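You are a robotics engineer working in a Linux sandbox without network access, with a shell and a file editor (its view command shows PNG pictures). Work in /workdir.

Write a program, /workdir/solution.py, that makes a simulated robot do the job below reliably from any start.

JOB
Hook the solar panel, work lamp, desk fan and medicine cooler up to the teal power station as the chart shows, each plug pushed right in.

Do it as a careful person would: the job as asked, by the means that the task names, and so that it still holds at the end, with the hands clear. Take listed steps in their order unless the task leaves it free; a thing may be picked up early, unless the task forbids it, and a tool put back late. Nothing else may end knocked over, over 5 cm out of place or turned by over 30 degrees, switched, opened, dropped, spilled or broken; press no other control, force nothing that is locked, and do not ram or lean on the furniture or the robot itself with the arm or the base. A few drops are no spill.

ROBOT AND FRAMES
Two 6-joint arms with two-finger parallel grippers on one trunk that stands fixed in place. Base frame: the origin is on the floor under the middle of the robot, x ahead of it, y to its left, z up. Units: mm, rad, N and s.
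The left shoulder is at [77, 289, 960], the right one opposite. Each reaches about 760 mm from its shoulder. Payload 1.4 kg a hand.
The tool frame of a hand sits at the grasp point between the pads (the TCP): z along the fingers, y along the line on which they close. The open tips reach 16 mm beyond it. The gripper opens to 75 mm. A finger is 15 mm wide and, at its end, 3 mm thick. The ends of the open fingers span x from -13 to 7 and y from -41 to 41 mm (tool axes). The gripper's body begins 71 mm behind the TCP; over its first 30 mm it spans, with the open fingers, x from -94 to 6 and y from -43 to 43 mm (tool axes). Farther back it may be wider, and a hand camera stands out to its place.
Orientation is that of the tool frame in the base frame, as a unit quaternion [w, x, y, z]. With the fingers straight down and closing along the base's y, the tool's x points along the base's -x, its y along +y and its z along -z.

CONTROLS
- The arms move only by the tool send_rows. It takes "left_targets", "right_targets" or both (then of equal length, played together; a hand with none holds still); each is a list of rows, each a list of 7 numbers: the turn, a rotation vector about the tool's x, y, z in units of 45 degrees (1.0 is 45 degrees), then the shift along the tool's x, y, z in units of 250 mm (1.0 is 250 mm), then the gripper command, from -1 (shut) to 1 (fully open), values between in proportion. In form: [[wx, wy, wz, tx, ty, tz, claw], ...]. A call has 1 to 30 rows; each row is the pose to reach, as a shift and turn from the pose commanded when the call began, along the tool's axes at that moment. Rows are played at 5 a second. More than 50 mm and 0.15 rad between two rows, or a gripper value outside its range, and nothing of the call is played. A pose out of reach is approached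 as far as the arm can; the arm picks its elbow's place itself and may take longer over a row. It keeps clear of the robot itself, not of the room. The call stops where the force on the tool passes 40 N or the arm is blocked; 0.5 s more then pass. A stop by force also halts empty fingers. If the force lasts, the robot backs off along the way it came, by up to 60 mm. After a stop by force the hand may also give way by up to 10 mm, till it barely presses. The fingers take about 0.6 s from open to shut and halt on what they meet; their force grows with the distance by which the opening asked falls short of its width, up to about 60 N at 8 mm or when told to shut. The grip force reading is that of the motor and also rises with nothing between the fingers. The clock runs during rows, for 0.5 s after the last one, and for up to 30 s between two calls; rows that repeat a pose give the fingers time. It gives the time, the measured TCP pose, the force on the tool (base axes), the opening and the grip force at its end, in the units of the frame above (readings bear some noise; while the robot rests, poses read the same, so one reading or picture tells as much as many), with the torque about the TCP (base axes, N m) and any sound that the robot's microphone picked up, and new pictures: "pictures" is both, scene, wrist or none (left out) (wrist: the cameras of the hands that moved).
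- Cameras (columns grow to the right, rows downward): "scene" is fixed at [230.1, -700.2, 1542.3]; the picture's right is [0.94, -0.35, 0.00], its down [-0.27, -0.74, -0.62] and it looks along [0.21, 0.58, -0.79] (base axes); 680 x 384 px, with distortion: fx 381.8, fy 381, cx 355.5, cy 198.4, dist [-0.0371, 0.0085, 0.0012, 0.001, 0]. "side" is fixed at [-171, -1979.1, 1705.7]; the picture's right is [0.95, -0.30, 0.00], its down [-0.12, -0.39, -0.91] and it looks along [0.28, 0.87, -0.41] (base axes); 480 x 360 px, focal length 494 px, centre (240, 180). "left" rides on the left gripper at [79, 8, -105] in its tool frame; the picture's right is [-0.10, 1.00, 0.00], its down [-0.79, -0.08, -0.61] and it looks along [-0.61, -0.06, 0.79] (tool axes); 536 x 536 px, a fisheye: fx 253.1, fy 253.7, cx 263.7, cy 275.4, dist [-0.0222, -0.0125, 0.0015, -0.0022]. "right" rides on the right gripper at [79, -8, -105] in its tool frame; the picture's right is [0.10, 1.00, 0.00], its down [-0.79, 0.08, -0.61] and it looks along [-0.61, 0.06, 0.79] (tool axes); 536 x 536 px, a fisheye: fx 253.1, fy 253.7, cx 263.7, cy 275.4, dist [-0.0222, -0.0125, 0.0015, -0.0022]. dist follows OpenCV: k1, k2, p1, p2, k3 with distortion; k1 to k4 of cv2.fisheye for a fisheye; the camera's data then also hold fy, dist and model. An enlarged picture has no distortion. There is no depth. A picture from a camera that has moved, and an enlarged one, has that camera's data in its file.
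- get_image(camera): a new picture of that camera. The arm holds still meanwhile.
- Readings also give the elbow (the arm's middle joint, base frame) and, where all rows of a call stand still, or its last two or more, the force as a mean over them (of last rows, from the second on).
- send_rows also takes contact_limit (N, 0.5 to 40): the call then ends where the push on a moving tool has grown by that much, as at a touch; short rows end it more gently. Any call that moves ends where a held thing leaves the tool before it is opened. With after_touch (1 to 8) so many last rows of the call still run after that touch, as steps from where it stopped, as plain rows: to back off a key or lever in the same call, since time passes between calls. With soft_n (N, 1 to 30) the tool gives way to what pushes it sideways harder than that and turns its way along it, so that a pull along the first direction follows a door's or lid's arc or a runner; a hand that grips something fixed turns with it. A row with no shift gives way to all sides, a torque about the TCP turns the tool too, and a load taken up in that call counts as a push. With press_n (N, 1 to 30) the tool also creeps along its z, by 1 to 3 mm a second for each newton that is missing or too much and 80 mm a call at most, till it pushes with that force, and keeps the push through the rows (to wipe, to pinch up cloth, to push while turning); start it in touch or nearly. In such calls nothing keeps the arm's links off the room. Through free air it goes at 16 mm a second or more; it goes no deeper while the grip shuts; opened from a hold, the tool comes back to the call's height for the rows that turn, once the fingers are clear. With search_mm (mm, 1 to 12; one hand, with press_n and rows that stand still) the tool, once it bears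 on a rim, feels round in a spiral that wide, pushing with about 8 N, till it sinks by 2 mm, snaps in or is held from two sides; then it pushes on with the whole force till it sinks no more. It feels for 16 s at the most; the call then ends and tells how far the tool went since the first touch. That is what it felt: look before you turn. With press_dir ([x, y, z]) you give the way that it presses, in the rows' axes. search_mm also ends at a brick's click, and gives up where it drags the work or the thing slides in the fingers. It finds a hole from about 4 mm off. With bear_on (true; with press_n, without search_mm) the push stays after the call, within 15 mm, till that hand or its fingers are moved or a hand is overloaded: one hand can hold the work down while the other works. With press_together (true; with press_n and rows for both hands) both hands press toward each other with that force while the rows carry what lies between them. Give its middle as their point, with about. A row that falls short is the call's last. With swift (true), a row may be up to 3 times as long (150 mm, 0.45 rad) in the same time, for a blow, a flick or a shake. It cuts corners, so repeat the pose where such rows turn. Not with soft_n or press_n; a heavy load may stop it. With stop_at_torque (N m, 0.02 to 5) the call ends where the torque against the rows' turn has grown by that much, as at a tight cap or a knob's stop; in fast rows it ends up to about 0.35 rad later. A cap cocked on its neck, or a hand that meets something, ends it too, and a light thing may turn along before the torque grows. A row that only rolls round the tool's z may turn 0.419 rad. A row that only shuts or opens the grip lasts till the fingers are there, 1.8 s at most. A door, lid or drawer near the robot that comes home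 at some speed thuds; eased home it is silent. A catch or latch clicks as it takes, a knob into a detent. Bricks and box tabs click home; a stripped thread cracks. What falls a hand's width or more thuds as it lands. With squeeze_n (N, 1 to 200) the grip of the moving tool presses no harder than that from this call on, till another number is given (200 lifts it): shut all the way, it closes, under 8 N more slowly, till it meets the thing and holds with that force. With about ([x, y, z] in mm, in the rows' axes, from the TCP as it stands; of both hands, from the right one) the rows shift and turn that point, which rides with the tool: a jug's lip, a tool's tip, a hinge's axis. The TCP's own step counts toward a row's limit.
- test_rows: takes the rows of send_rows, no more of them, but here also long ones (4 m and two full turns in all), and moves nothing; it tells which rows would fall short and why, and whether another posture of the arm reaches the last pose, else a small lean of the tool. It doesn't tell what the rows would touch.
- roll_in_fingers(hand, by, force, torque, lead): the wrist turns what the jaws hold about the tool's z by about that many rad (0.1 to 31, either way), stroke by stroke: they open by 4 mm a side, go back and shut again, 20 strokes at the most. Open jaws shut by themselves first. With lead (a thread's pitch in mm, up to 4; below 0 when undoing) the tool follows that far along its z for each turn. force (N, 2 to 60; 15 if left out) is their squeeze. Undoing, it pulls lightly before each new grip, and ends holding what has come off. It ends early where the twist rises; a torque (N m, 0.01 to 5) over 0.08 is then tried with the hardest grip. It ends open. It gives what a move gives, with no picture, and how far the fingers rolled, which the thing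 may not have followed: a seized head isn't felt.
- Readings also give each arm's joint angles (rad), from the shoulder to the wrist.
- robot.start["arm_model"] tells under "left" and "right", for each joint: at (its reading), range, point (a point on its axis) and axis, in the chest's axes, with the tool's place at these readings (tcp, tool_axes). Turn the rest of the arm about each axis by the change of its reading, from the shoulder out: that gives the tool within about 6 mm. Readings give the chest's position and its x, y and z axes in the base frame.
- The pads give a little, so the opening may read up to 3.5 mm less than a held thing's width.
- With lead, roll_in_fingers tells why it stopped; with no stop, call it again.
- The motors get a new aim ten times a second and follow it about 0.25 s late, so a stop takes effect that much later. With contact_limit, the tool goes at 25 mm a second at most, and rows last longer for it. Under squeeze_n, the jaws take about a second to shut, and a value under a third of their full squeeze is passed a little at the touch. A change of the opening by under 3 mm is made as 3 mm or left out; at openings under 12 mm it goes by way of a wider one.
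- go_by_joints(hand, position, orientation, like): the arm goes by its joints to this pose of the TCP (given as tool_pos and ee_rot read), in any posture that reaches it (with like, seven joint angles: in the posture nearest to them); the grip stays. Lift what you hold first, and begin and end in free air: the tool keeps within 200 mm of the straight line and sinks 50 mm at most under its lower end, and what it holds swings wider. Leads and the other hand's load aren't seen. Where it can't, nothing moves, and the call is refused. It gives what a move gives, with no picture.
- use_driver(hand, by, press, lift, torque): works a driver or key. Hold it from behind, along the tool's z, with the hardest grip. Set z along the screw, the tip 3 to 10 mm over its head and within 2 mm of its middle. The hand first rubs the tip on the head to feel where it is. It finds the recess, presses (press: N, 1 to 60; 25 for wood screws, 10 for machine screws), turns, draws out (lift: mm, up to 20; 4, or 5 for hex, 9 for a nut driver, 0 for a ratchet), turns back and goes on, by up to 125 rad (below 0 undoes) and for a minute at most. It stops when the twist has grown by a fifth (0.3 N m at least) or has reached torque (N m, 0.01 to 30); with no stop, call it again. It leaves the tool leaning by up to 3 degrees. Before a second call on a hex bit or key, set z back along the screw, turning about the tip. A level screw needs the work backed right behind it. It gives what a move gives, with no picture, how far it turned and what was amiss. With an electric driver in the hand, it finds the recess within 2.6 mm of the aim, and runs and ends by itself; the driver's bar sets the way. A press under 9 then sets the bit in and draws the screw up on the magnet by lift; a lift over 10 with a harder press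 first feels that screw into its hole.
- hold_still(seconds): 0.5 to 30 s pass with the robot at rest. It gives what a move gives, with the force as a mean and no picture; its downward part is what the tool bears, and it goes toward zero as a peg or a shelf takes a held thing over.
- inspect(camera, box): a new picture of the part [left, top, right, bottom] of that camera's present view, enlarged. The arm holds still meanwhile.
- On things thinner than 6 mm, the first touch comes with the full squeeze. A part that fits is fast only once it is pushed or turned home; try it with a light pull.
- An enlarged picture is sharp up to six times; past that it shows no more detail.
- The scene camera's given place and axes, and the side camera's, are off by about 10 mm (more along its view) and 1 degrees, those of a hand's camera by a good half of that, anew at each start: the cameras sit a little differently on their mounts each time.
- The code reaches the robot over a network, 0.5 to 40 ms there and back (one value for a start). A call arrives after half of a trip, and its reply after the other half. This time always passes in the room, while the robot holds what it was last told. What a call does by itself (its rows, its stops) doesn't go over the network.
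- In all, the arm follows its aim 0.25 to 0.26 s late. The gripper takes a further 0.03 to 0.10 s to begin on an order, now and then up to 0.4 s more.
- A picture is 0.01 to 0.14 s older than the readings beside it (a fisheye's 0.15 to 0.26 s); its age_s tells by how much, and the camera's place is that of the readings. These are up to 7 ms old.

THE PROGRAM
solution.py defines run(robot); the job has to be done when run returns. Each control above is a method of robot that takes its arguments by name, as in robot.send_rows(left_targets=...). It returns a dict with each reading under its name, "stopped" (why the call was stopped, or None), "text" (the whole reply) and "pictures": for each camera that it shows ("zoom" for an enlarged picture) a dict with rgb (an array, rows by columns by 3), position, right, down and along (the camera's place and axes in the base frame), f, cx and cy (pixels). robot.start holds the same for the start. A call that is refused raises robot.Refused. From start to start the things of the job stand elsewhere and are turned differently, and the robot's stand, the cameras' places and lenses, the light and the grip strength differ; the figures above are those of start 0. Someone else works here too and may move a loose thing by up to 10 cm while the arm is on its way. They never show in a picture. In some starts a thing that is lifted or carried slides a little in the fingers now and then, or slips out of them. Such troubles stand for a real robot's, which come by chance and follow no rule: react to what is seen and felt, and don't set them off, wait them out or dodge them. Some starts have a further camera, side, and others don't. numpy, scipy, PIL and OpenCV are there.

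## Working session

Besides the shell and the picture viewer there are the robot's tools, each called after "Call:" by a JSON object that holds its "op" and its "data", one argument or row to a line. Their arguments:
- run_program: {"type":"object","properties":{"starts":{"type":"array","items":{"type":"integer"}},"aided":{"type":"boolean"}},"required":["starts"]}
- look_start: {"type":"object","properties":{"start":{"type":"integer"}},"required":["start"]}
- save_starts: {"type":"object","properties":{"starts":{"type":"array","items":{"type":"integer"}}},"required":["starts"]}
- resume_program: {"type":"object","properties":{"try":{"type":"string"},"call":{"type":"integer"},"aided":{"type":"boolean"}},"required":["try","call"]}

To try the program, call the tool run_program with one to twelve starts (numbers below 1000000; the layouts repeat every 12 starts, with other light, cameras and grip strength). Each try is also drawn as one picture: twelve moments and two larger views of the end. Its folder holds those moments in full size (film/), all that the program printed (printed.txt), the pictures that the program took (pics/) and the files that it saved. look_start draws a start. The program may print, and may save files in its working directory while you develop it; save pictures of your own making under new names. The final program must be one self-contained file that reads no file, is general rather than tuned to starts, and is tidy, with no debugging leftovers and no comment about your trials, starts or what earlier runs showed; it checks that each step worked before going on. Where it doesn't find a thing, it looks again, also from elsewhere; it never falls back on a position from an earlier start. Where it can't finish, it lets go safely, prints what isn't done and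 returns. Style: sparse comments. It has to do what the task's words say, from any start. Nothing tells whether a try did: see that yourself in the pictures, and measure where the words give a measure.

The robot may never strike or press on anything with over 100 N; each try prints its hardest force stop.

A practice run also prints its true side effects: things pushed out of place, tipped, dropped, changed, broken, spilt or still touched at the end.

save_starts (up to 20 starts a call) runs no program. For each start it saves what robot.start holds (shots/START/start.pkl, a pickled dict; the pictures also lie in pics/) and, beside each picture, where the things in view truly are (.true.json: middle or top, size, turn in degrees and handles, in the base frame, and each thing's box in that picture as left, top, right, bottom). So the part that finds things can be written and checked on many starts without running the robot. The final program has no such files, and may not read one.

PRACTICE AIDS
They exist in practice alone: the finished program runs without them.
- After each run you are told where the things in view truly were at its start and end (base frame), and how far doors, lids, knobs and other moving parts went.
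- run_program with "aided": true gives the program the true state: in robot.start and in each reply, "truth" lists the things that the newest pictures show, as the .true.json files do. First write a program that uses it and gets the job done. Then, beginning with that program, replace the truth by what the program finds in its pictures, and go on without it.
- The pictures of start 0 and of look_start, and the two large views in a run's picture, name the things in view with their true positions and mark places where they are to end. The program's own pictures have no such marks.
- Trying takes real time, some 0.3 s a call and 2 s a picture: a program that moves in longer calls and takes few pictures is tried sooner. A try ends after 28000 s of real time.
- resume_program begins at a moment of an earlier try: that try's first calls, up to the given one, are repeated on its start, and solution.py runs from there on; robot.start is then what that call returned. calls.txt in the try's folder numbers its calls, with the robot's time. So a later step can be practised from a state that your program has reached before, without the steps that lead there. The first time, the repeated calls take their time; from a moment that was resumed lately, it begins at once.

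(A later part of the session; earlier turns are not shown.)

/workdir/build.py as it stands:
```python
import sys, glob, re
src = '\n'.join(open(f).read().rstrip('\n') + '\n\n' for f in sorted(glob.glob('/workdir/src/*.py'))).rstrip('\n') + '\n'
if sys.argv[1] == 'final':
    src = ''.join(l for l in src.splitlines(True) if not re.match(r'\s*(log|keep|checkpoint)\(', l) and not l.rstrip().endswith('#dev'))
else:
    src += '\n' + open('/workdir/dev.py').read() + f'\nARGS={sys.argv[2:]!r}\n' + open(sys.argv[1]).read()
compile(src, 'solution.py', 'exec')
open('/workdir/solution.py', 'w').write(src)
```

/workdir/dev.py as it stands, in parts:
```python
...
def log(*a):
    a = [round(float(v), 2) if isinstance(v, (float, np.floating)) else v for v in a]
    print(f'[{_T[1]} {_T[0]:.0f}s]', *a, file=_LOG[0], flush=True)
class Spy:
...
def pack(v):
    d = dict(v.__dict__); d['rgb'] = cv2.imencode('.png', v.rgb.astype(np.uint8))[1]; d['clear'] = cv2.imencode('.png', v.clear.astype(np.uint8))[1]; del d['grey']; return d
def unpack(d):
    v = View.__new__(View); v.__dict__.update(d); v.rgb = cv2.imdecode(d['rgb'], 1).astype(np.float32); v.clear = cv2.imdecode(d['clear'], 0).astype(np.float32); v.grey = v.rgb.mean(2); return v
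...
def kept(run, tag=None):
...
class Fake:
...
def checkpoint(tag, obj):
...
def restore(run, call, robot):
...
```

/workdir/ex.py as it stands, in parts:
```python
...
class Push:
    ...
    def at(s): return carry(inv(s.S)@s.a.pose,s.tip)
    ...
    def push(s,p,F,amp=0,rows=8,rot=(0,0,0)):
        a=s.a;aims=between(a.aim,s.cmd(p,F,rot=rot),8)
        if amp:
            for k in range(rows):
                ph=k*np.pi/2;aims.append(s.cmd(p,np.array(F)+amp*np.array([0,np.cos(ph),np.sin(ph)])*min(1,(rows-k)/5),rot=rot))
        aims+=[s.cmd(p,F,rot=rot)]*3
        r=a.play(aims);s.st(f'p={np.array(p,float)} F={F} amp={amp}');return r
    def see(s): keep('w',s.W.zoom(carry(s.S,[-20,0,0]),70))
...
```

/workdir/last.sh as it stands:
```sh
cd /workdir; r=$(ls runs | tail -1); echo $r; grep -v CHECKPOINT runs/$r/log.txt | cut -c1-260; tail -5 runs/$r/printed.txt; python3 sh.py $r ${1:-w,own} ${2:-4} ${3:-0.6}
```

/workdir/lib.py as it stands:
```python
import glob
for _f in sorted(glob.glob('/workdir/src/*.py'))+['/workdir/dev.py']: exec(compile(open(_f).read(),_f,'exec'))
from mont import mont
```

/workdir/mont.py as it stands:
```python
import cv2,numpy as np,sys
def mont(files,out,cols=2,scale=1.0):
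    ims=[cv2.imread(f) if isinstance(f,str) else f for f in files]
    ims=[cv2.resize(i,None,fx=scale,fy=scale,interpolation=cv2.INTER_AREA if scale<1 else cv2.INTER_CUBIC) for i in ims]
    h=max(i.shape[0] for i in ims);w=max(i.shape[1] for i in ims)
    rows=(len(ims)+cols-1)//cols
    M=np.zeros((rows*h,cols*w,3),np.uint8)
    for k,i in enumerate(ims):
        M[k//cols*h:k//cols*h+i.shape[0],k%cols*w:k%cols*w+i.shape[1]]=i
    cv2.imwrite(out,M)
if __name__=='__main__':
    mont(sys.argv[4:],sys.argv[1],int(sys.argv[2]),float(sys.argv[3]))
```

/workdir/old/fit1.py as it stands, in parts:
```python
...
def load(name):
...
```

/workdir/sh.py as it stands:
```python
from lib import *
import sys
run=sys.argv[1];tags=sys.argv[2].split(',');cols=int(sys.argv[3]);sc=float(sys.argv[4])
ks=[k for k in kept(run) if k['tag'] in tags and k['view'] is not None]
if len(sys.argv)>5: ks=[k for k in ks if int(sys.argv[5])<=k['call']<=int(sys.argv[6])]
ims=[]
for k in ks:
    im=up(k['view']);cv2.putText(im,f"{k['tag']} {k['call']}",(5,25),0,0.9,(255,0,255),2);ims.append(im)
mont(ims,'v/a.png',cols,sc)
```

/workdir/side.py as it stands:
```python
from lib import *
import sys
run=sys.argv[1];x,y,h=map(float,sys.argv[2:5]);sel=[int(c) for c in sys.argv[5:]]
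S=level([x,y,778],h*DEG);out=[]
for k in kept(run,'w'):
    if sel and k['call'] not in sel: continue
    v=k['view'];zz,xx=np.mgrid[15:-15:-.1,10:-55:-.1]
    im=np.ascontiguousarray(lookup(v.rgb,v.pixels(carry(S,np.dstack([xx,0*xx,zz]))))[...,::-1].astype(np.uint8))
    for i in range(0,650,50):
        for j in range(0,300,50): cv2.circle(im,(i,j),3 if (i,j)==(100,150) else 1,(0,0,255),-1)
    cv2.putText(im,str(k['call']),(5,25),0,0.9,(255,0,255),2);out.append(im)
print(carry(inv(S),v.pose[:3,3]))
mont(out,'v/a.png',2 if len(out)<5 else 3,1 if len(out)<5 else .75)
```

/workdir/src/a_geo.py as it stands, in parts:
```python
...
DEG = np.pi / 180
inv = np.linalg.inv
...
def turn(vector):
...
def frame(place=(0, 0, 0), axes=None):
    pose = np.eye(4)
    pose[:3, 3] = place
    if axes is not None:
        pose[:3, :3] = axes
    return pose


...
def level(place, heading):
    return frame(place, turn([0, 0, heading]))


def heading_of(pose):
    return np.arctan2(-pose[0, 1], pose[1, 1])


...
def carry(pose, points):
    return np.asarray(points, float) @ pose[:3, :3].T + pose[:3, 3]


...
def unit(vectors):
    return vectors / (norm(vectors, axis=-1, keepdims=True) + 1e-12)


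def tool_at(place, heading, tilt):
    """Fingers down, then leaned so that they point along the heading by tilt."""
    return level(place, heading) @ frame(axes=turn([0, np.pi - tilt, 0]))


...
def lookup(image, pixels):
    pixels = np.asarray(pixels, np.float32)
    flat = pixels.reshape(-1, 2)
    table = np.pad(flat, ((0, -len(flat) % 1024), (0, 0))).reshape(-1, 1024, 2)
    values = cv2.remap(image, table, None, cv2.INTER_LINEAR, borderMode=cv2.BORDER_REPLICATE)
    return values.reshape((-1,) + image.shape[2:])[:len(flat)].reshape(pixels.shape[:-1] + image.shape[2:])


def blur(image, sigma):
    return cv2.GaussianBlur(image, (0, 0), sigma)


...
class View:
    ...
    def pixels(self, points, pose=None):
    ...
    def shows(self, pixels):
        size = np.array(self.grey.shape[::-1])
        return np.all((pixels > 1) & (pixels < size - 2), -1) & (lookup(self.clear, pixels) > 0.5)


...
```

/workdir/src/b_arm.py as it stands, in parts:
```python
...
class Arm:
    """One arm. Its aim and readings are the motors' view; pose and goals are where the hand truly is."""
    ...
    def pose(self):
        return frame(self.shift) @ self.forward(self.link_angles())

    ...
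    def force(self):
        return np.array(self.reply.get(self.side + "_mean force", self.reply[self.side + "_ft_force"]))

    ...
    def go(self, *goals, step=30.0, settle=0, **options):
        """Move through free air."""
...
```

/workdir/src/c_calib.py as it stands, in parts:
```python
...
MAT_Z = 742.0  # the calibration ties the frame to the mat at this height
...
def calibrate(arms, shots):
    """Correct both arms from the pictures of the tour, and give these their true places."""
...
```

```bash
sh /workdir/last.sh own 6 0.55 | sed 's/np.float64//g; s/p=\[[^]]*\]//; s/amp=0//' | grep -v -e above -e ' up '
```

```text
012_start0
[4 14s] down pos [433.88 -62.49 757.71] off [2.18 2.39 0.21] [ 0.23 -0.56  0.18] cmd [-2.82 -1.45 -6.3 ] [-0.24  0.58 -0.04] F [-0.81 -0.1   0.96] T [0.03, 0.03, 0.01] gap 32.2 0.0
[5 16s] shut pos [433.71 -62.55 757.4 ] off [ 2.02  2.33 -0.1 ] [ 0.22 -0.55  0.24] cmd [-2.69 -1.35 -5.98] [-0.22  0.56 -0.09] F [-0.27 -0.1   1.2 ] T [-0.04, 0.01, -0.03] gap 12.1 60.0
[12 29s] in 0 0 tip [-0.84  1.88 -0.78] rot [-0.01  0.07  0.38] F [-2.3 -0.2  0.5] [-0.01, -0.04, -0.02] 12.0
[13 31s]  F=[6, 0, -1]  tip [-1.3   2.38 -0.87] rot [0.11 0.14 0.4 ] F [-6.12  0.17  0.06] [-0.04, 0.02, 0.02] 12.0
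[15 36s] in 0 1.5 tip [-0.79  2.31  1.83] rot [-0.06 -0.04  0.39] F [-2.6 -0.1  1.8] [-0.03, -0.03, 0.01] 12.0
[16 39s]  F=[6, 0, -1]  tip [-1.31  2.62  1.41] rot [0.03 0.22 0.51] F [-5.26 -0.05  0.49] [-0.04, 0.04, 0.03] 12.0
[18 44s] in 0 -1.5 tip [-0.74  1.86 -1.47] rot [-0.02  0.06  0.05] F [-2.4  0.4  1.2] [0.0, -0.04, -0.01] 12.0
[19 46s]  F=[6, 0, -1]  tip [-1.33  2.38 -1.78] rot [0.12 0.21 0.4 ] F [-4.91  0.19 -0.08] [-0.01, 0.06, 0.04] 12.0
[21 51s] in 1.5 0 tip [-0.97  3.07 -0.3 ] rot [-0.04 -0.03  0.1 ] F [-2.2 -1.1 -0.1] [0.02, -0.02, -0.03] 12.0
[22 53s]  F=[6, 0, -1]  tip [-1.22  3.66 -0.34] rot [0.04 0.17 0.3 ] F [-5.49  0.03  0.24] [0.01, 0.05, 0.07] 12.0
[24 58s] in -1.5 0 tip [-0.83  0.58 -0.68] rot [0.02 0.35 0.3 ] F [-0.9  0.2  0.5] [0.0, 0.01, -0.04] 12.0
[25 60s]  F=[6, 0, -1]  tip [-0.85  0.98 -0.86] rot [0.07 0.39 0.32] F [-3.64  0.55 -1.93] [-0.01, 0.12, 0.02] 12.0
[27 65s] in 0 3 tip [-1.18  1.33  2.75] rot [-0.07  0.18  0.21] F [-2.   0.3  0.3] [0.02, -0.04, 0.0] 12.0
[28 68s]  F=[6, 0, -1]  tip [-1.41  1.55  2.46] rot [0.05 0.35 0.2 ] F [-4.93  0.13 -0.01] [-0.03, 0.07, 0.04] 12.0
[30 72s] in 0 -3 tip [-1.09  1.96 -3.2 ] rot [-0.06  0.25  0.06] F [-1.5  0.3  0.6] [0.02, -0.06, -0.03] 12.0
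[31 75s]  F=[6, 0, -1]  tip [-1.53  2.26 -3.36] rot [0.06 0.38 0.39] F [-5.63  0.39  0.19] [-0.04, 0.09, 0.05] 12.0
[33 80s] in 2 2 tip [-1.06  3.42  1.72] rot [-0.02  0.37  0.12] F [-1.1 -0.7  0. ] [0.03, -0.02, 0.01] 12.0
[34 82s]  F=[6, 0, -1]  tip [-1.5   4.24  1.61] rot [0.03 0.44 0.37] F [-5.87  0.05  0.04] [-0.02, 0.03, 0.08] 12.0
[36 87s] in -2 2 tip [-1.07 -0.37  1.66] rot [0.07 0.01 0.16] F [-2.1 -0.3  0.8] [0.01, 0.0, -0.02] 12.0
[37 89s]  F=[6, 0, -1]  tip [-1.52  0.09  1.37] rot [0.09 0.33 0.3 ] F [-4.88  0.42 -0.78] [-0.02, 0.08, 0.02] 12.0
[39 94s] in 2 -2 tip [-1.11  3.73 -2.35] rot [0.04 0.16 0.23] F [-1.4  0.   0. ] [0.01, -0.06, -0.01] 12.0
[40 97s]  F=[6, 0, -1]  tip [-1.51  4.17 -2.66] rot [0.08 0.28 0.34] F [-5.08  0.24  0.14] [0.04, 0.05, 0.04] 12.0
[42 102s] in -2 -2 tip [-0.85  0.18 -0.92] rot [0.28 0.04 0.46] F [-3.8  0.1  1.3] [-0.03, -0.11, -0.02] 12.0
[43 104s]  F=[6, 0, -1]  tip [-0.36  0.45 -1.06] rot [0.25 0.07 0.35] F [-4.47 -0.13 -1.38] [-0.01, 0.14, -0.01] 12.0
[45 106s]  F=[9, 0, -5.4]  tip [ 0.46  0.11 -1.07] rot [ 0.19 -0.15  0.21] F [-6.57 -0.71  2.24] [0.0, 0.04, 0.03] 12.0
[46 107s]  F=[12, 0, -7.2]  tip [ 0.61  0.16 -1.16] rot [ 0.17 -0.15  0.27] F [-10.39  -0.46   4.49] [0.03, -0.06, 0.09] 12.0
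[47 109s]  F=[15, 0, -9.0]  tip [ 0.6  -0.01 -1.34] rot [ 0.12 -0.13  0.21] F [-13.64  -0.49   6.18] [0.1, -0.07, 0.06] 12.0
[48 110s]  F=[18, 0, -10.8]  tip [ 0.46  0.08 -1.86] rot [ 0.15 -0.08  0.2 ] F [-15.94  -0.35   7.67] [0.04, -0.07, 0.05] 12.0
[49 112s]  F=[21, 0, -12.6]  tip [ 0.36 -0.03 -2.  ] rot [ 0.14 -0.07  0.2 ] F [-20.28  -0.54   9.73] [0.07, -0.13, 0.08] 12.0
[50 113s]  F=[24, 0, -14.4]  tip [ 0.24 -0.49 -2.09] rot [ 0.06 -0.04  0.11] F [-22.74  -0.95  11.27] [0.1, -0.14, 0.08] 12.0
[51 115s]  F=[27, 0, -16.2]  tip [ 0.32 -0.73 -2.38] rot [ 0.04 -0.01  0.13] F [-25.2   -0.56  13.32] [0.1, -0.18, 0.09] 12.0
[52 116s]  F=[30, 0, -18.0]  tip [ 0.37 -0.81 -2.48] rot [ 0.04 -0.01  0.13] F [-27.35  -0.21  15.87] [0.09, -0.13, 0.15] 12.0
[52 116s] {}
[53 119s]  F=[15.0, 0, -9.0]  tip [ 1.13 -0.83 -1.67] rot [ 0.15 -0.19  0.07] F [-15.44  -0.55  10.51] [0.07, -0.16, 0.06] 12.0
[54 122s]  F=[0, 0, 0]  tip [ 1.63 -1.44 -0.84] rot [ 0.2  -0.29 -0.04] F [-1.96 -0.47  2.72] [0.04, -0.07, 0.03] 12.0
[62 137s] down pos [376.13 -81.95 757.3 ] off [ 2.85  0.74 -0.2 ] [ 0.12 -0.32 -0.14] cmd [-2.27 -1.57 -5.87] [-0.13  0.33 -0.01] F [-0.57 -0.64  3.25] T [-0.04, 0.04, 0.02] gap 32.0 0.5
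[63 139s] shut pos [370.71 -81.44 757.  ] off [-2.57  1.24 -0.5 ] [0.67 0.83 0.14] cmd [ 2.86 -1.68 -5.48] [-0.68 -0.82 -0.22] F [-0.95 -1.24  4.47] T [-0.02, 0.03, -0.01] gap 12.0 60.3
[70 152s] in 0 0 tip [ 0.26 -1.01 -0.54] rot [ 0.11 -0.21 -0.31] F [-2.   0.2  0.8] [0.03, -0.01, 0.04] 12.0
[71 155s]  F=[6, 0, -1]  tip [ 1.07 -1.86 -0.24] rot [-0.04 -0.32 -0.36] F [-4.17 -0.32 -2.3 ] [0.01, 0.11, 0.02] 12.0
[73 156s]  F=[9, 0, -5.4]  tip [ 2.   -1.86 -0.32] rot [-0.03 -0.51 -0.36] F [-5.98  0.48  1.65] [-0.01, 0.08, -0.05] 12.0
[74 158s]  F=[12, 0, -7.2]  tip [ 2.87 -1.81 -0.72] rot [-0.08 -0.54 -0.22] F [-10.25   0.68   2.71] [-0.01, -0.06, -0.04] 12.0
[75 159s]  F=[15, 0, -9.0]  tip [ 4.03 -1.63 -0.8 ] rot [-0.05 -0.55 -0.12] F [-14.11   0.64   5.39] [-0.04, -0.14, -0.03] 12.0
[76 161s]  F=[18, 0, -10.8]  tip [ 4.48 -1.55 -1.02] rot [-0.02 -0.6  -0.1 ] F [-16.55   0.35   6.59] [-0.01, -0.1, -0.01] 12.0
[77 162s]  F=[21, 0, -12.6]  tip [ 5.05 -1.74 -1.45] rot [-0.04 -0.58 -0.13] F [-19.72   0.33   8.07] [-0.02, -0.15, -0.02] 12.0
[78 164s] REPLY send_rows ['heard: snap']
[78 164s]  F=[24, 0, -14.4]  tip [ 8.83 -1.75 -1.47] rot [-0.02 -1.06 -0.05] F [-19.61   0.27   9.04] [0.0, 0.02, -0.02] 12.0
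[78 164s] {'heard': 'snap'}
[79 166s]  F=[12.0, 0, -7.2]  tip [ 9.32 -1.27 -0.92] rot [ 0.14 -0.54  0.  ] F [-12.44   0.48   6.94] [0.04, -0.18, -0.01] 12.0
[80 169s]  F=[0, 0, 0]  tip [10.05  0.08 -0.2 ] rot [ 0.19 -0.53  0.15] F [-0.91  0.18  0.51] [0.04, -0.03, 0.01] 12.0
```

View /workdir/v/a.png

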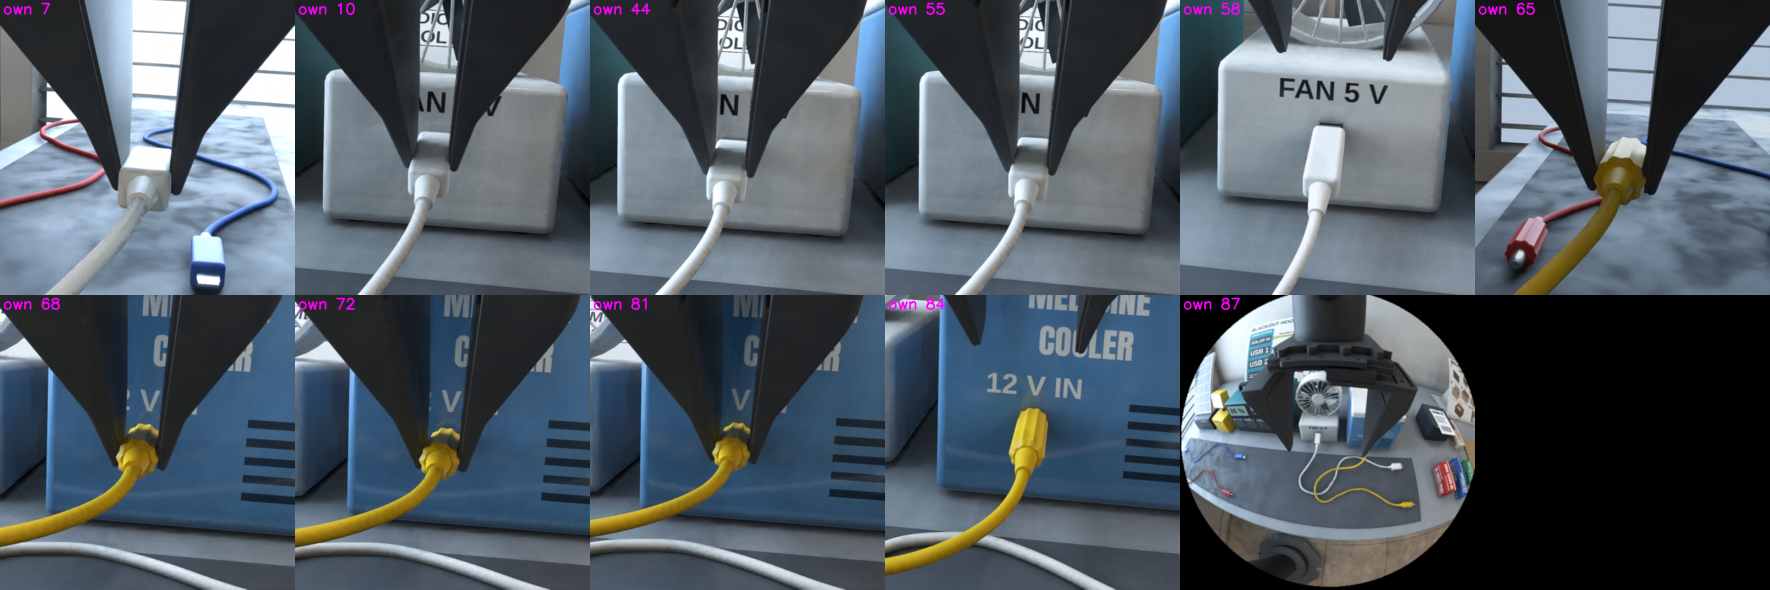

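```bash
cd /workdir
cat ex.py > e3.py; cat >> e3.py <<'E'
def run(robot):
    robot=Spy(robot);L,R=arms=restore('012_start0',44,robot)
    L.go(tool_at((450,0,900),-70*DEG,50*DEG),tool_at((478,-110,822),-82*DEG,62*DEG),settle=2)
    P=Push(R,level([529,-222.6,777.4],0.5*DEG),24+6.1,9,6.5,L);P.see();checkpoint('',arms)
    fz=-1;fy=0
    for F in(7,9,11,13,15,17,19,21,23,10,0):
        P.push(P.at(),[F,round(fy,1),round(fz,1)]);checkpoint('',arms)
        fz+=.5*R.force[2]-.2;fy+=.3*R.force[1]
        if F in(11,17,23):P.see()
        if P.at()[0]>9 or 'heard' in R.reply:break
    P.see()
E
python3 build.py e3.py
```

```text
(no output)
```

Call:
{"op": "resume_program", "data": {
  "try": "012_start0",
  "call": 44
}}

```text
start 0: the program ran to its end; ended at 122 s after 13 calls; force stops 0; side effects: pw white lead a is still touched; picture: runs/013_start0/film.png
truly, at the start (base frame, mm): yellow lead middle [366.0, -251.0, 744.0]; yellow round plug middle [376.0, -63.0, 748.0], turned -3.0 degrees; yellow round plug middle [356.0, -440.0, 748.0], turned 177.0 degrees; white lead middle [448.0, -234.0, 744.0]; white slim plug middle [435.0, -47.0, 747.0], turned 4.0 degrees; white wide plug middle [460.0, -423.0, 747.0], turned -176.0 degrees; blue lead middle [433.0, 201.0, 744.0]; blue wide plug middle [418.0, 389.0, 747.0], turned 5.0 degrees; blue slim plug middle [448.0, 14.0, 747.0], turned -176.0 degrees; red lead middle [332.0, 199.0, 744.0]; red round plug middle [331.0, 388.0, 748.0], turned 0.0 degrees; red round plug middle [332.0, 10.0, 748.0], turned -180.0 degrees; work lamp middle [596.0, 151.0, 814.0], turned -98.0 degrees; teal power station middle [611.0, -28.0, 819.0], turned -91.0 degrees; solar panel middle [631.0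, 302.0, 883.0], turned -90.0 degrees; desk fan middle [586.0, -214.0, 827.0], turned -89.0 degrees
truly, at the end (base frame, mm): yellow lead middle [366.0, -251.0, 744.0]; yellow round plug middle [376.0, -63.0, 748.0], turned -3.0 degrees; yellow round plug middle [356.0, -440.0, 748.0], turned 177.0 degrees; white lead middle [462.0, -257.0, 750.0]; white slim plug middle [548.0, -215.0, 790.0], turned -91.0 degrees; white wide plug middle [460.0, -423.0, 747.0], turned -177.0 degrees; blue lead middle [433.0, 201.0, 744.0]; blue wide plug middle [418.0, 389.0, 747.0], turned 5.0 degrees; blue slim plug middle [448.0, 14.0, 747.0], turned -176.0 degrees; red lead middle [332.0, 199.0, 744.0]; red round plug middle [331.0, 388.0, 748.0], turned 0.0 degrees; red round plug middle [332.0, 10.0, 748.0], turned -180.0 degrees; desk fan middle [629.0, -216.0, 835.0], turned -90.0 degrees; teal power station middle [611.0, -28.0, 819.0], turned -91.0 degrees; medicine cooler middle [600.0, -353.0, 804.0], turned -90.0 degrees; work lamp middle [596.0, 151.0, 814.0], turned -98.0 degrees
```

```bash
sh /workdir/last.sh w 6 0.55 | sed 's/np.float64//g; s/p=\[[^]]*\]//; s/amp=0//'; cd /workdir; python3 side.py 013_start0 529 -222.6 0.5
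```

```text
013_start0
[47 110s]  F=[7, 0, -1]  tip [-0.23 -0.04 -1.09] rot [0.16 0.03 0.21] F [-3.74 -0.19 -2.26] [0.03, 0.17, 0.08] 12.0
[48 112s]  F=[9, (-0.1), (-2.3)]  tip [-0.14  0.14 -1.08] rot [ 0.2  -0.    0.22] F [-6.08  0.69 -1.07] [0.0, 0.13, -0.02] 12.0
[49 113s]  F=[11, (0.2), (-3.1)]  tip [ 0.48  0.23 -1.33] rot [ 0.2  -0.1   0.23] F [-9.18 -0.81 -0.06] [0.07, 0.09, 0.04] 12.0
[51 115s]  F=[13, (-0.1), (-3.3)]  tip [ 0.38 -0.26 -1.5 ] rot [ 0.15 -0.07  0.01] F [-12.09  -0.29   0.47] [0.03, 0.09, 0.01] 12.0
[52 117s]  F=[15, (-0.2), (-3.3)]  tip [ 0.28 -0.47 -1.61] rot [ 0.13 -0.05  0.01] F [-13.58  -0.39   0.23] [0.06, 0.08, 0.06] 12.0
[53 118s]  F=[17, (-0.3), (-3.3)]  tip [ 0.39 -0.65 -1.63] rot [ 0.03 -0.07  0.04] F [-14.9    0.04   0.13] [0.04, 0.17, 0.06] 12.0
[55 120s]  F=[19, (-0.3), (-3.5)]  tip [ 3.84 -1.18 -1.66] rot [ 0.22 -0.85 -0.11] F [-13.37   0.01  -2.66] [0.03, 0.3, 0.05] 12.0
[56 122s]  F=[21, (-0.3), (-5.0)]  tip [34.27 -0.8  15.74] rot [ 1.31 -7.32 -0.98] F [-9.6   0.61 -2.67] [-0.11, 0.19, 0.01] 12.0
[-49.43 249.16  28.22]
```

View /workdir/v/a.png

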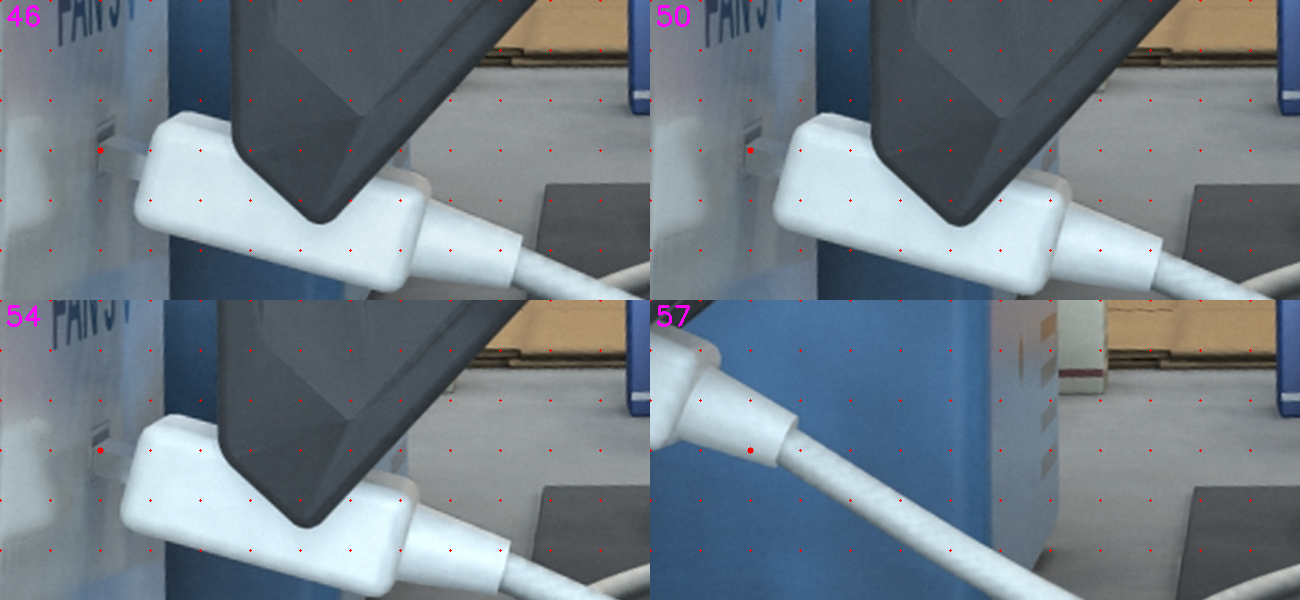

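```bash
cd /workdir
cat > t2.py <<'E'
from lib import *
ks=[k for k in kept('012_start0','own') if k['call'] in(7,10,44,55,65,68,72,81)]
out=[]
for k in ks:
    v=k['view'];H=k['pose']@inv(tool_at((0,0,0),0,42*DEG))
    zz,yy=np.mgrid[12:-28:-.1,20:-20:-.1]
    im=np.ascontiguousarray((255*(lookup(v.rgb,v.pixels(carry(H,np.dstack([0*yy-4,yy,zz]))))/255)**.7)[...,::-1].astype(np.uint8))
    for i in range(0,400,50):
        for j in range(20,400,50): cv2.circle(im,(i,j),3 if (i,j)==(200,120) else 1,(0,0,255),-1)
    cv2.putText(im,str(k['call']),(5,25),0,0.9,(255,0,255),2);out.append(im)
print(carry(inv(H),v.pose[:3,3]))
mont(out,'v/a.png',4,1)
E
python3 t2.py
```

```text
[-130.22  -11.09   27.77]
```

View /workdir/v/a.png

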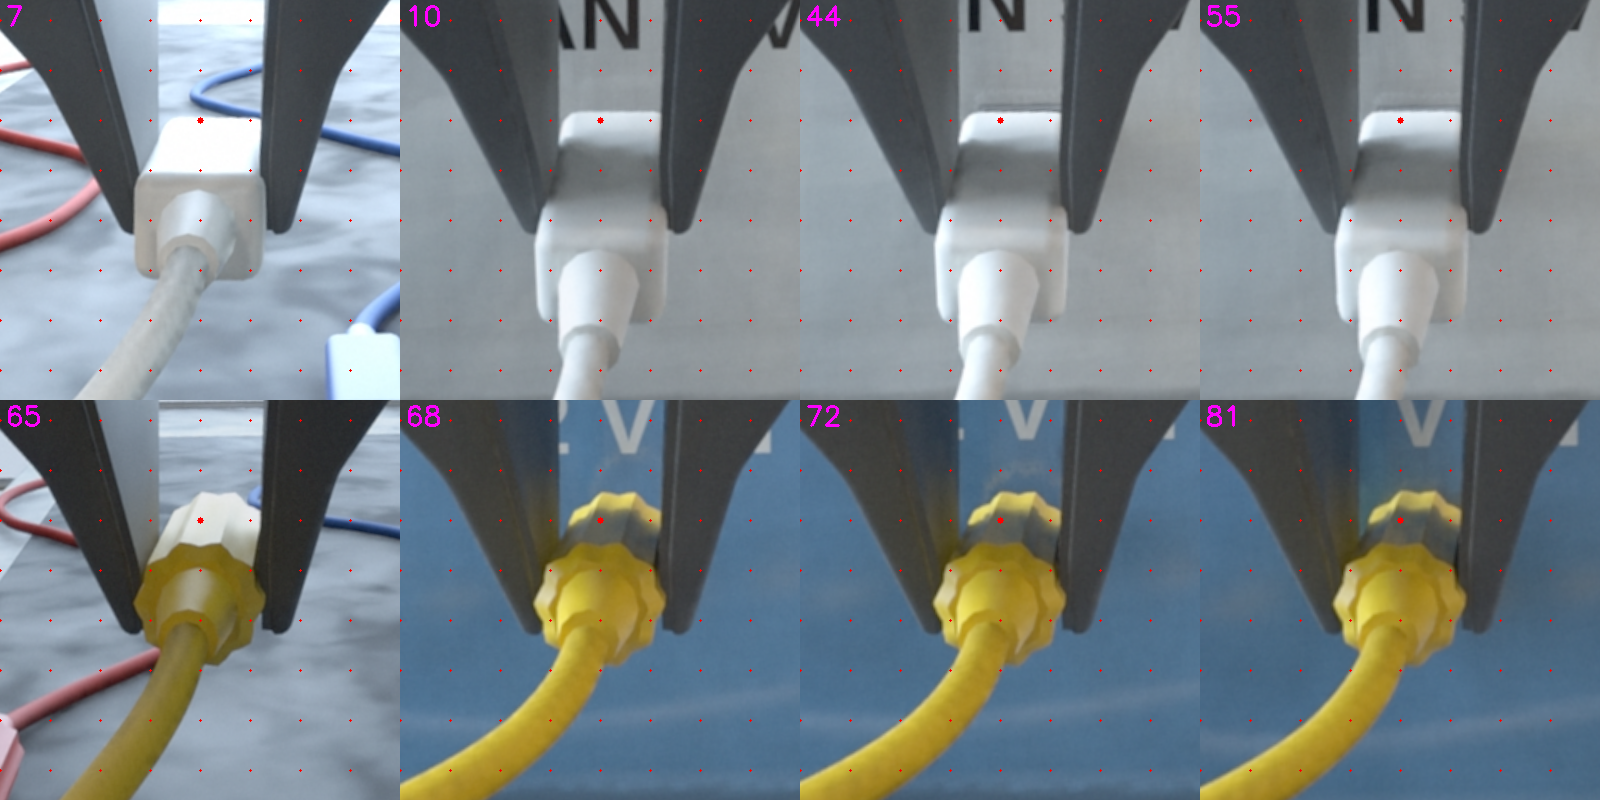

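```bash
cd /workdir
cat > src/d_plugs.py <<'E'
# ---------------------------------------------------------------- plugs

BODY = 28.0  # a plug's frame is at the front of its body, x toward the tip
KINDS = {"round": (13.0, 13.0, 9.5), "slim": (13.0, 11.0, 6.5), "wide": (17.0, 11.0, 9.0)}  # width, height, tip
TINTS = {"yellow": [0.5, 0.5, -1], "red": [1, -1, 0], "blue": [-1, 0, 1], "white": [0, 0, 1]}
AREA = np.array([[200, -700], [620, 600]])


def balanced(rgb, where=None):
    """Colours scaled so that the usual one, the mat's or the table's, is grey."""
    sample = (rgb.reshape(-1, 3) if where is None else rgb[where])[::7] + 5
    return rgb / np.median(sample / sample.mean(1, keepdims=True), 0).astype(np.float32)


def colour_maps(rgb):
    """How much each pixel of a top view (1 mm a pixel) looks like each lead, 0 to 1."""
    r, g, b = rgb.transpose(2, 0, 1)
    top, low = rgb.max(2) + 15, rgb.min(2)
    light = np.log(blur(low, 0.7) + 15)
    ground = cv2.morphologyEx(light, cv2.MORPH_OPEN, cv2.getStructuringElement(cv2.MORPH_ELLIPSE, (29, 29)))
    grey = np.clip((low + 15) / top * 7 - 4.2, 0, 1)
    maps = {"yellow": ((np.minimum(r, g) - b) / top - 0.15) / 0.25,
            "red": ((r - np.maximum(g, b) - np.maximum(g - b, 0)) / top - 0.1) / 0.25,
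            "blue": ((b - (r + g) / 2) / top - 0.12) / 0.22,
            "white": (light - ground - 0.12) / 0.45}
    maps = {name: np.clip(value, 0, 1) for name, value in maps.items()}
    maps["white"] *= grey
    return maps


def plug_stencil(heading, width):
    """Weights for a plug's body, its cord's first bit, and the ground on either side."""
    x, y = np.tensordot(turn([0, 0, -heading])[:2, :2], np.mgrid[-34:35, -34:35], 1)
    def patch(back, front, right, left):
        inside = np.clip(np.minimum.reduce([x - back, front - x, y - right, left - y]) + 0.5, 0, 1)
        return (inside / inside.sum()).astype(np.float32)
    half = width / 2
    around = patch(-14, 14, half + 3, half + 7) + patch(-14, 14, -half - 7, -half - 3) + patch(16, 30, -half, half)
    around += (patch(-24, -17, 6, 11) + patch(-24, -17, -11, -6)) / 2
    return 0.8 * patch(-13.5, 13.5, -half, half) + 0.2 * patch(-31, -15, -2, 2) - 0.22 * around


class Plug:
    def __init__(self, colour, pose, score, kind=None):
        self.colour, self.pose, self.score, self.kind = colour, pose, score, kind

    @property
    def middle(self):
        return carry(self.pose, [-BODY / 2, 0, 0])


class TopView:
    """The table from straight above, 1 mm a pixel: rows are x, columns y."""

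    def __init__(self, views, area=AREA):
        self.corner = np.array(area[0], int)
        (x0, y0), (x1, y1) = np.array(area, int)
        self.grid = np.mgrid[x0:x1, y0:y1, MAT_Z + 5:MAT_Z + 6].transpose(1, 2, 3, 0)[:, :, 0]
        total, weights = 0, 1e-30
        for view in views:
            pixels = view.pixels(self.grid)
            steep = unit(view.pose[:3, 3] - self.grid)[..., 2] * view.shows(pixels)
            weight = (steep * (steep > 0.5))[..., None] ** 30
            total, weights = total + weight * balanced(lookup(view.rgb, pixels), steep > 0.7), weights + weight
        self.seen = weights[..., 0] > 1e-20
        nearest = ndimage.distance_transform_edt(~self.seen, return_distances=False, return_indices=True)
        self.rgb = (total / weights).astype(np.float32)[tuple(nearest)]
        self.maps = {name: value * self.seen for name, value in colour_maps(self.rgb).items()}

    def at(self, image, points):
        return lookup(image, (np.asarray(points)[..., :2] - self.corner)[..., ::-1])

    def plugs(self, colour, count):
        """The places that look most like a plug of this colour, best first."""
        headings = np.arange(-180, 180, 10) * DEG
        widths = (13,) if colour in ("yellow", "red") else (13, 17)
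        best, way = np.zeros(self.seen.shape, np.float32), np.zeros(self.seen.shape)
        for heading in headings:
            for width in widths:
                score = cv2.filter2D(self.maps[colour], -1, plug_stencil(heading, width))
                way[score > best] = heading
                best = np.maximum(best, score)
        found = []
        while len(found) < count and best.max() > 0.3:
            i, j = np.unravel_index(best.argmax(), best.shape)
            found.append(Plug(colour, level(self.grid[i, j], way[i, j]) @ frame([BODY / 2, 0, 0]), best[i, j]))
            cv2.ellipse(best, (int(j), int(i)), (12, 26), -way[i, j] / DEG, 0, 360, 0, -1)
        return found
E
cat > t2.py <<'E'
from lib import *
out=[]
for s in range(3):
    run=f'005_start{s}';f=f'v/shots{s}.pkl'
    if not os.path.exists(f):
        st=kept(run,'start')[0]['start'];R=Fake(st);arms=[Arm(R,s) for s in('left','right')];A={a.side:a for a in arms}
        shots=[(A[k['side']],k['view']) for k in kept(run,'tour')];calibrate(arms,shots);pickle.dump([pack(v) for _,v in shots],open(f,'wb'))
    vs=[unpack(d) for d in pickle.load(open(f,'rb'))]
    t=time.time();top=TopView(vs[:3]+vs[12:15]);t1=time.time()
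    im=np.ascontiguousarray(np.clip(top.rgb,0,255)[...,::-1].astype(np.uint8))
    for c in TINTS:
        ps=top.plugs(c,4);print(s,c,[(p.middle[:2].astype(int).tolist(),round(heading_of(p.pose)/DEG),round(float(p.score),2)) for p in ps])
        for p in ps:
            a,b=[tuple((q[:2]-top.corner)[::-1].astype(int)) for q in(p.middle,carry(p.pose,[15,0,0]))];cv2.arrowedLine(im,a,b,(255,0,255),1)
    print(t1-t,time.time()-t1)
    out.append(im[::-1,::-1])
mont(out,'v/a.png',1,0.9)
E
python3 t2.py
```

```text
[0 0s] calib 3876 0.17 0.44 [(array([-1.36, -0.23,  0.16,  7.89, -1.11,  1.35]), array([  78.21,   17.1 , -106.22]), array([ 27.68, -10.59,  -7.1 ])), (array([ 0.36,  0.04, -0.08, -0.78, -0.62,  2.8 ]), array([  78.19,  -11.09, -107.77]), array([ -2.27, -14.81,   2.63]))]
0 yellow [([356, -452], -90, 0.99), ([372, -72], 90, 0.98), ([535, 122], -90, 0.64), ([543, 181], 70, 0.64)]
0 red [([327, -1], -90, 1.0), ([322, 380], 90, 1.0), ([367, -583], 90, 0.68), ([378, -641], -70, 0.66)]
0 blue [([443, 3], -80, 0.97), ([409, 378], 90, 0.76), ([474, 117], 70, 0.68), ([346, -673], 90, 0.64)]
0 white [([432, -52], 90, 0.93), ([461, -434], -80, 0.92), ([396, -700], 0, 0.89), ([619, -18], -90, 0.89)]
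0.5448627471923828 4.492037057876587
[0 0s] calib 4258 0.16 1.88 [(array([ 0.42,  0.14, -0.17,  2.77, -0.33,  0.18]), array([  71.76,    8.35, -107.9 ]), array([11.36,  1.7 ,  0.15])), (array([-0.13,  0.33, -0.11,  2.05,  1.25, -2.71]), array([  86.76,   -4.43, -116.82]), array([4.25, 5.15, 2.39]))]
1 yellow [([340, -445], -90, 0.99), ([345, -64], 90, 0.99), ([609, 220], 90, 0.68), ([556, 106], -80, 0.68)]
1 red [([345, 4], -90, 1.0), ([352, 385], 90, 0.99), ([366, -632], -70, 0.68), ([356, -575], 90, 0.67)]
1 blue [([418, 7], -90, 0.99), ([413, 384], 90, 0.94), ([334, -665], 90, 0.64), ([451, 98], 50, 0.63)]
1 white [([413, -436], -90, 0.95), ([422, -53], 90, 0.94), ([572, -366], 90, 0.87), ([613, 161], 40, 0.85)]
0.45038485527038574 4.754462957382202
[0 0s] calib 4451 0.16 2.18 [(array([ 0.01,  0.57, -0.13, -1.32,  0.82, -0.08]), array([  88.54,    6.38, -115.44]), array([-6.11, -1.85,  5.97])), (array([-0.14,  0.49, -0.13, -0.97, -0.96,  1.7 ]), array([  79.23,   -7.15, -103.45]), array([-3.15, -2.32,  4.16]))]
2 yellow [([332, -33], 90, 0.99), ([350, -413], -90, 0.99), ([562, 195], 80, 0.64), ([567, 128], 160, 0.64)]
2 red [([396, -57], -100, 0.99), ([444, 318], 80, 0.97), ([362, -570], 90, 0.69), ([372, -629], -70, 0.68)]
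2 blue [([404, 18], -90, 0.99), ([410, 394], 90, 0.93), ([561, -447], 130, 0.68), ([447, 131], 70, 0.66)]
2 white [([451, 19], 90, 0.93), ([461, -363], -90, 0.9), ([619, 12], -90, 0.86), ([581, -344], 90, 0.85)]
0.46240854263305664 4.625372886657715
```

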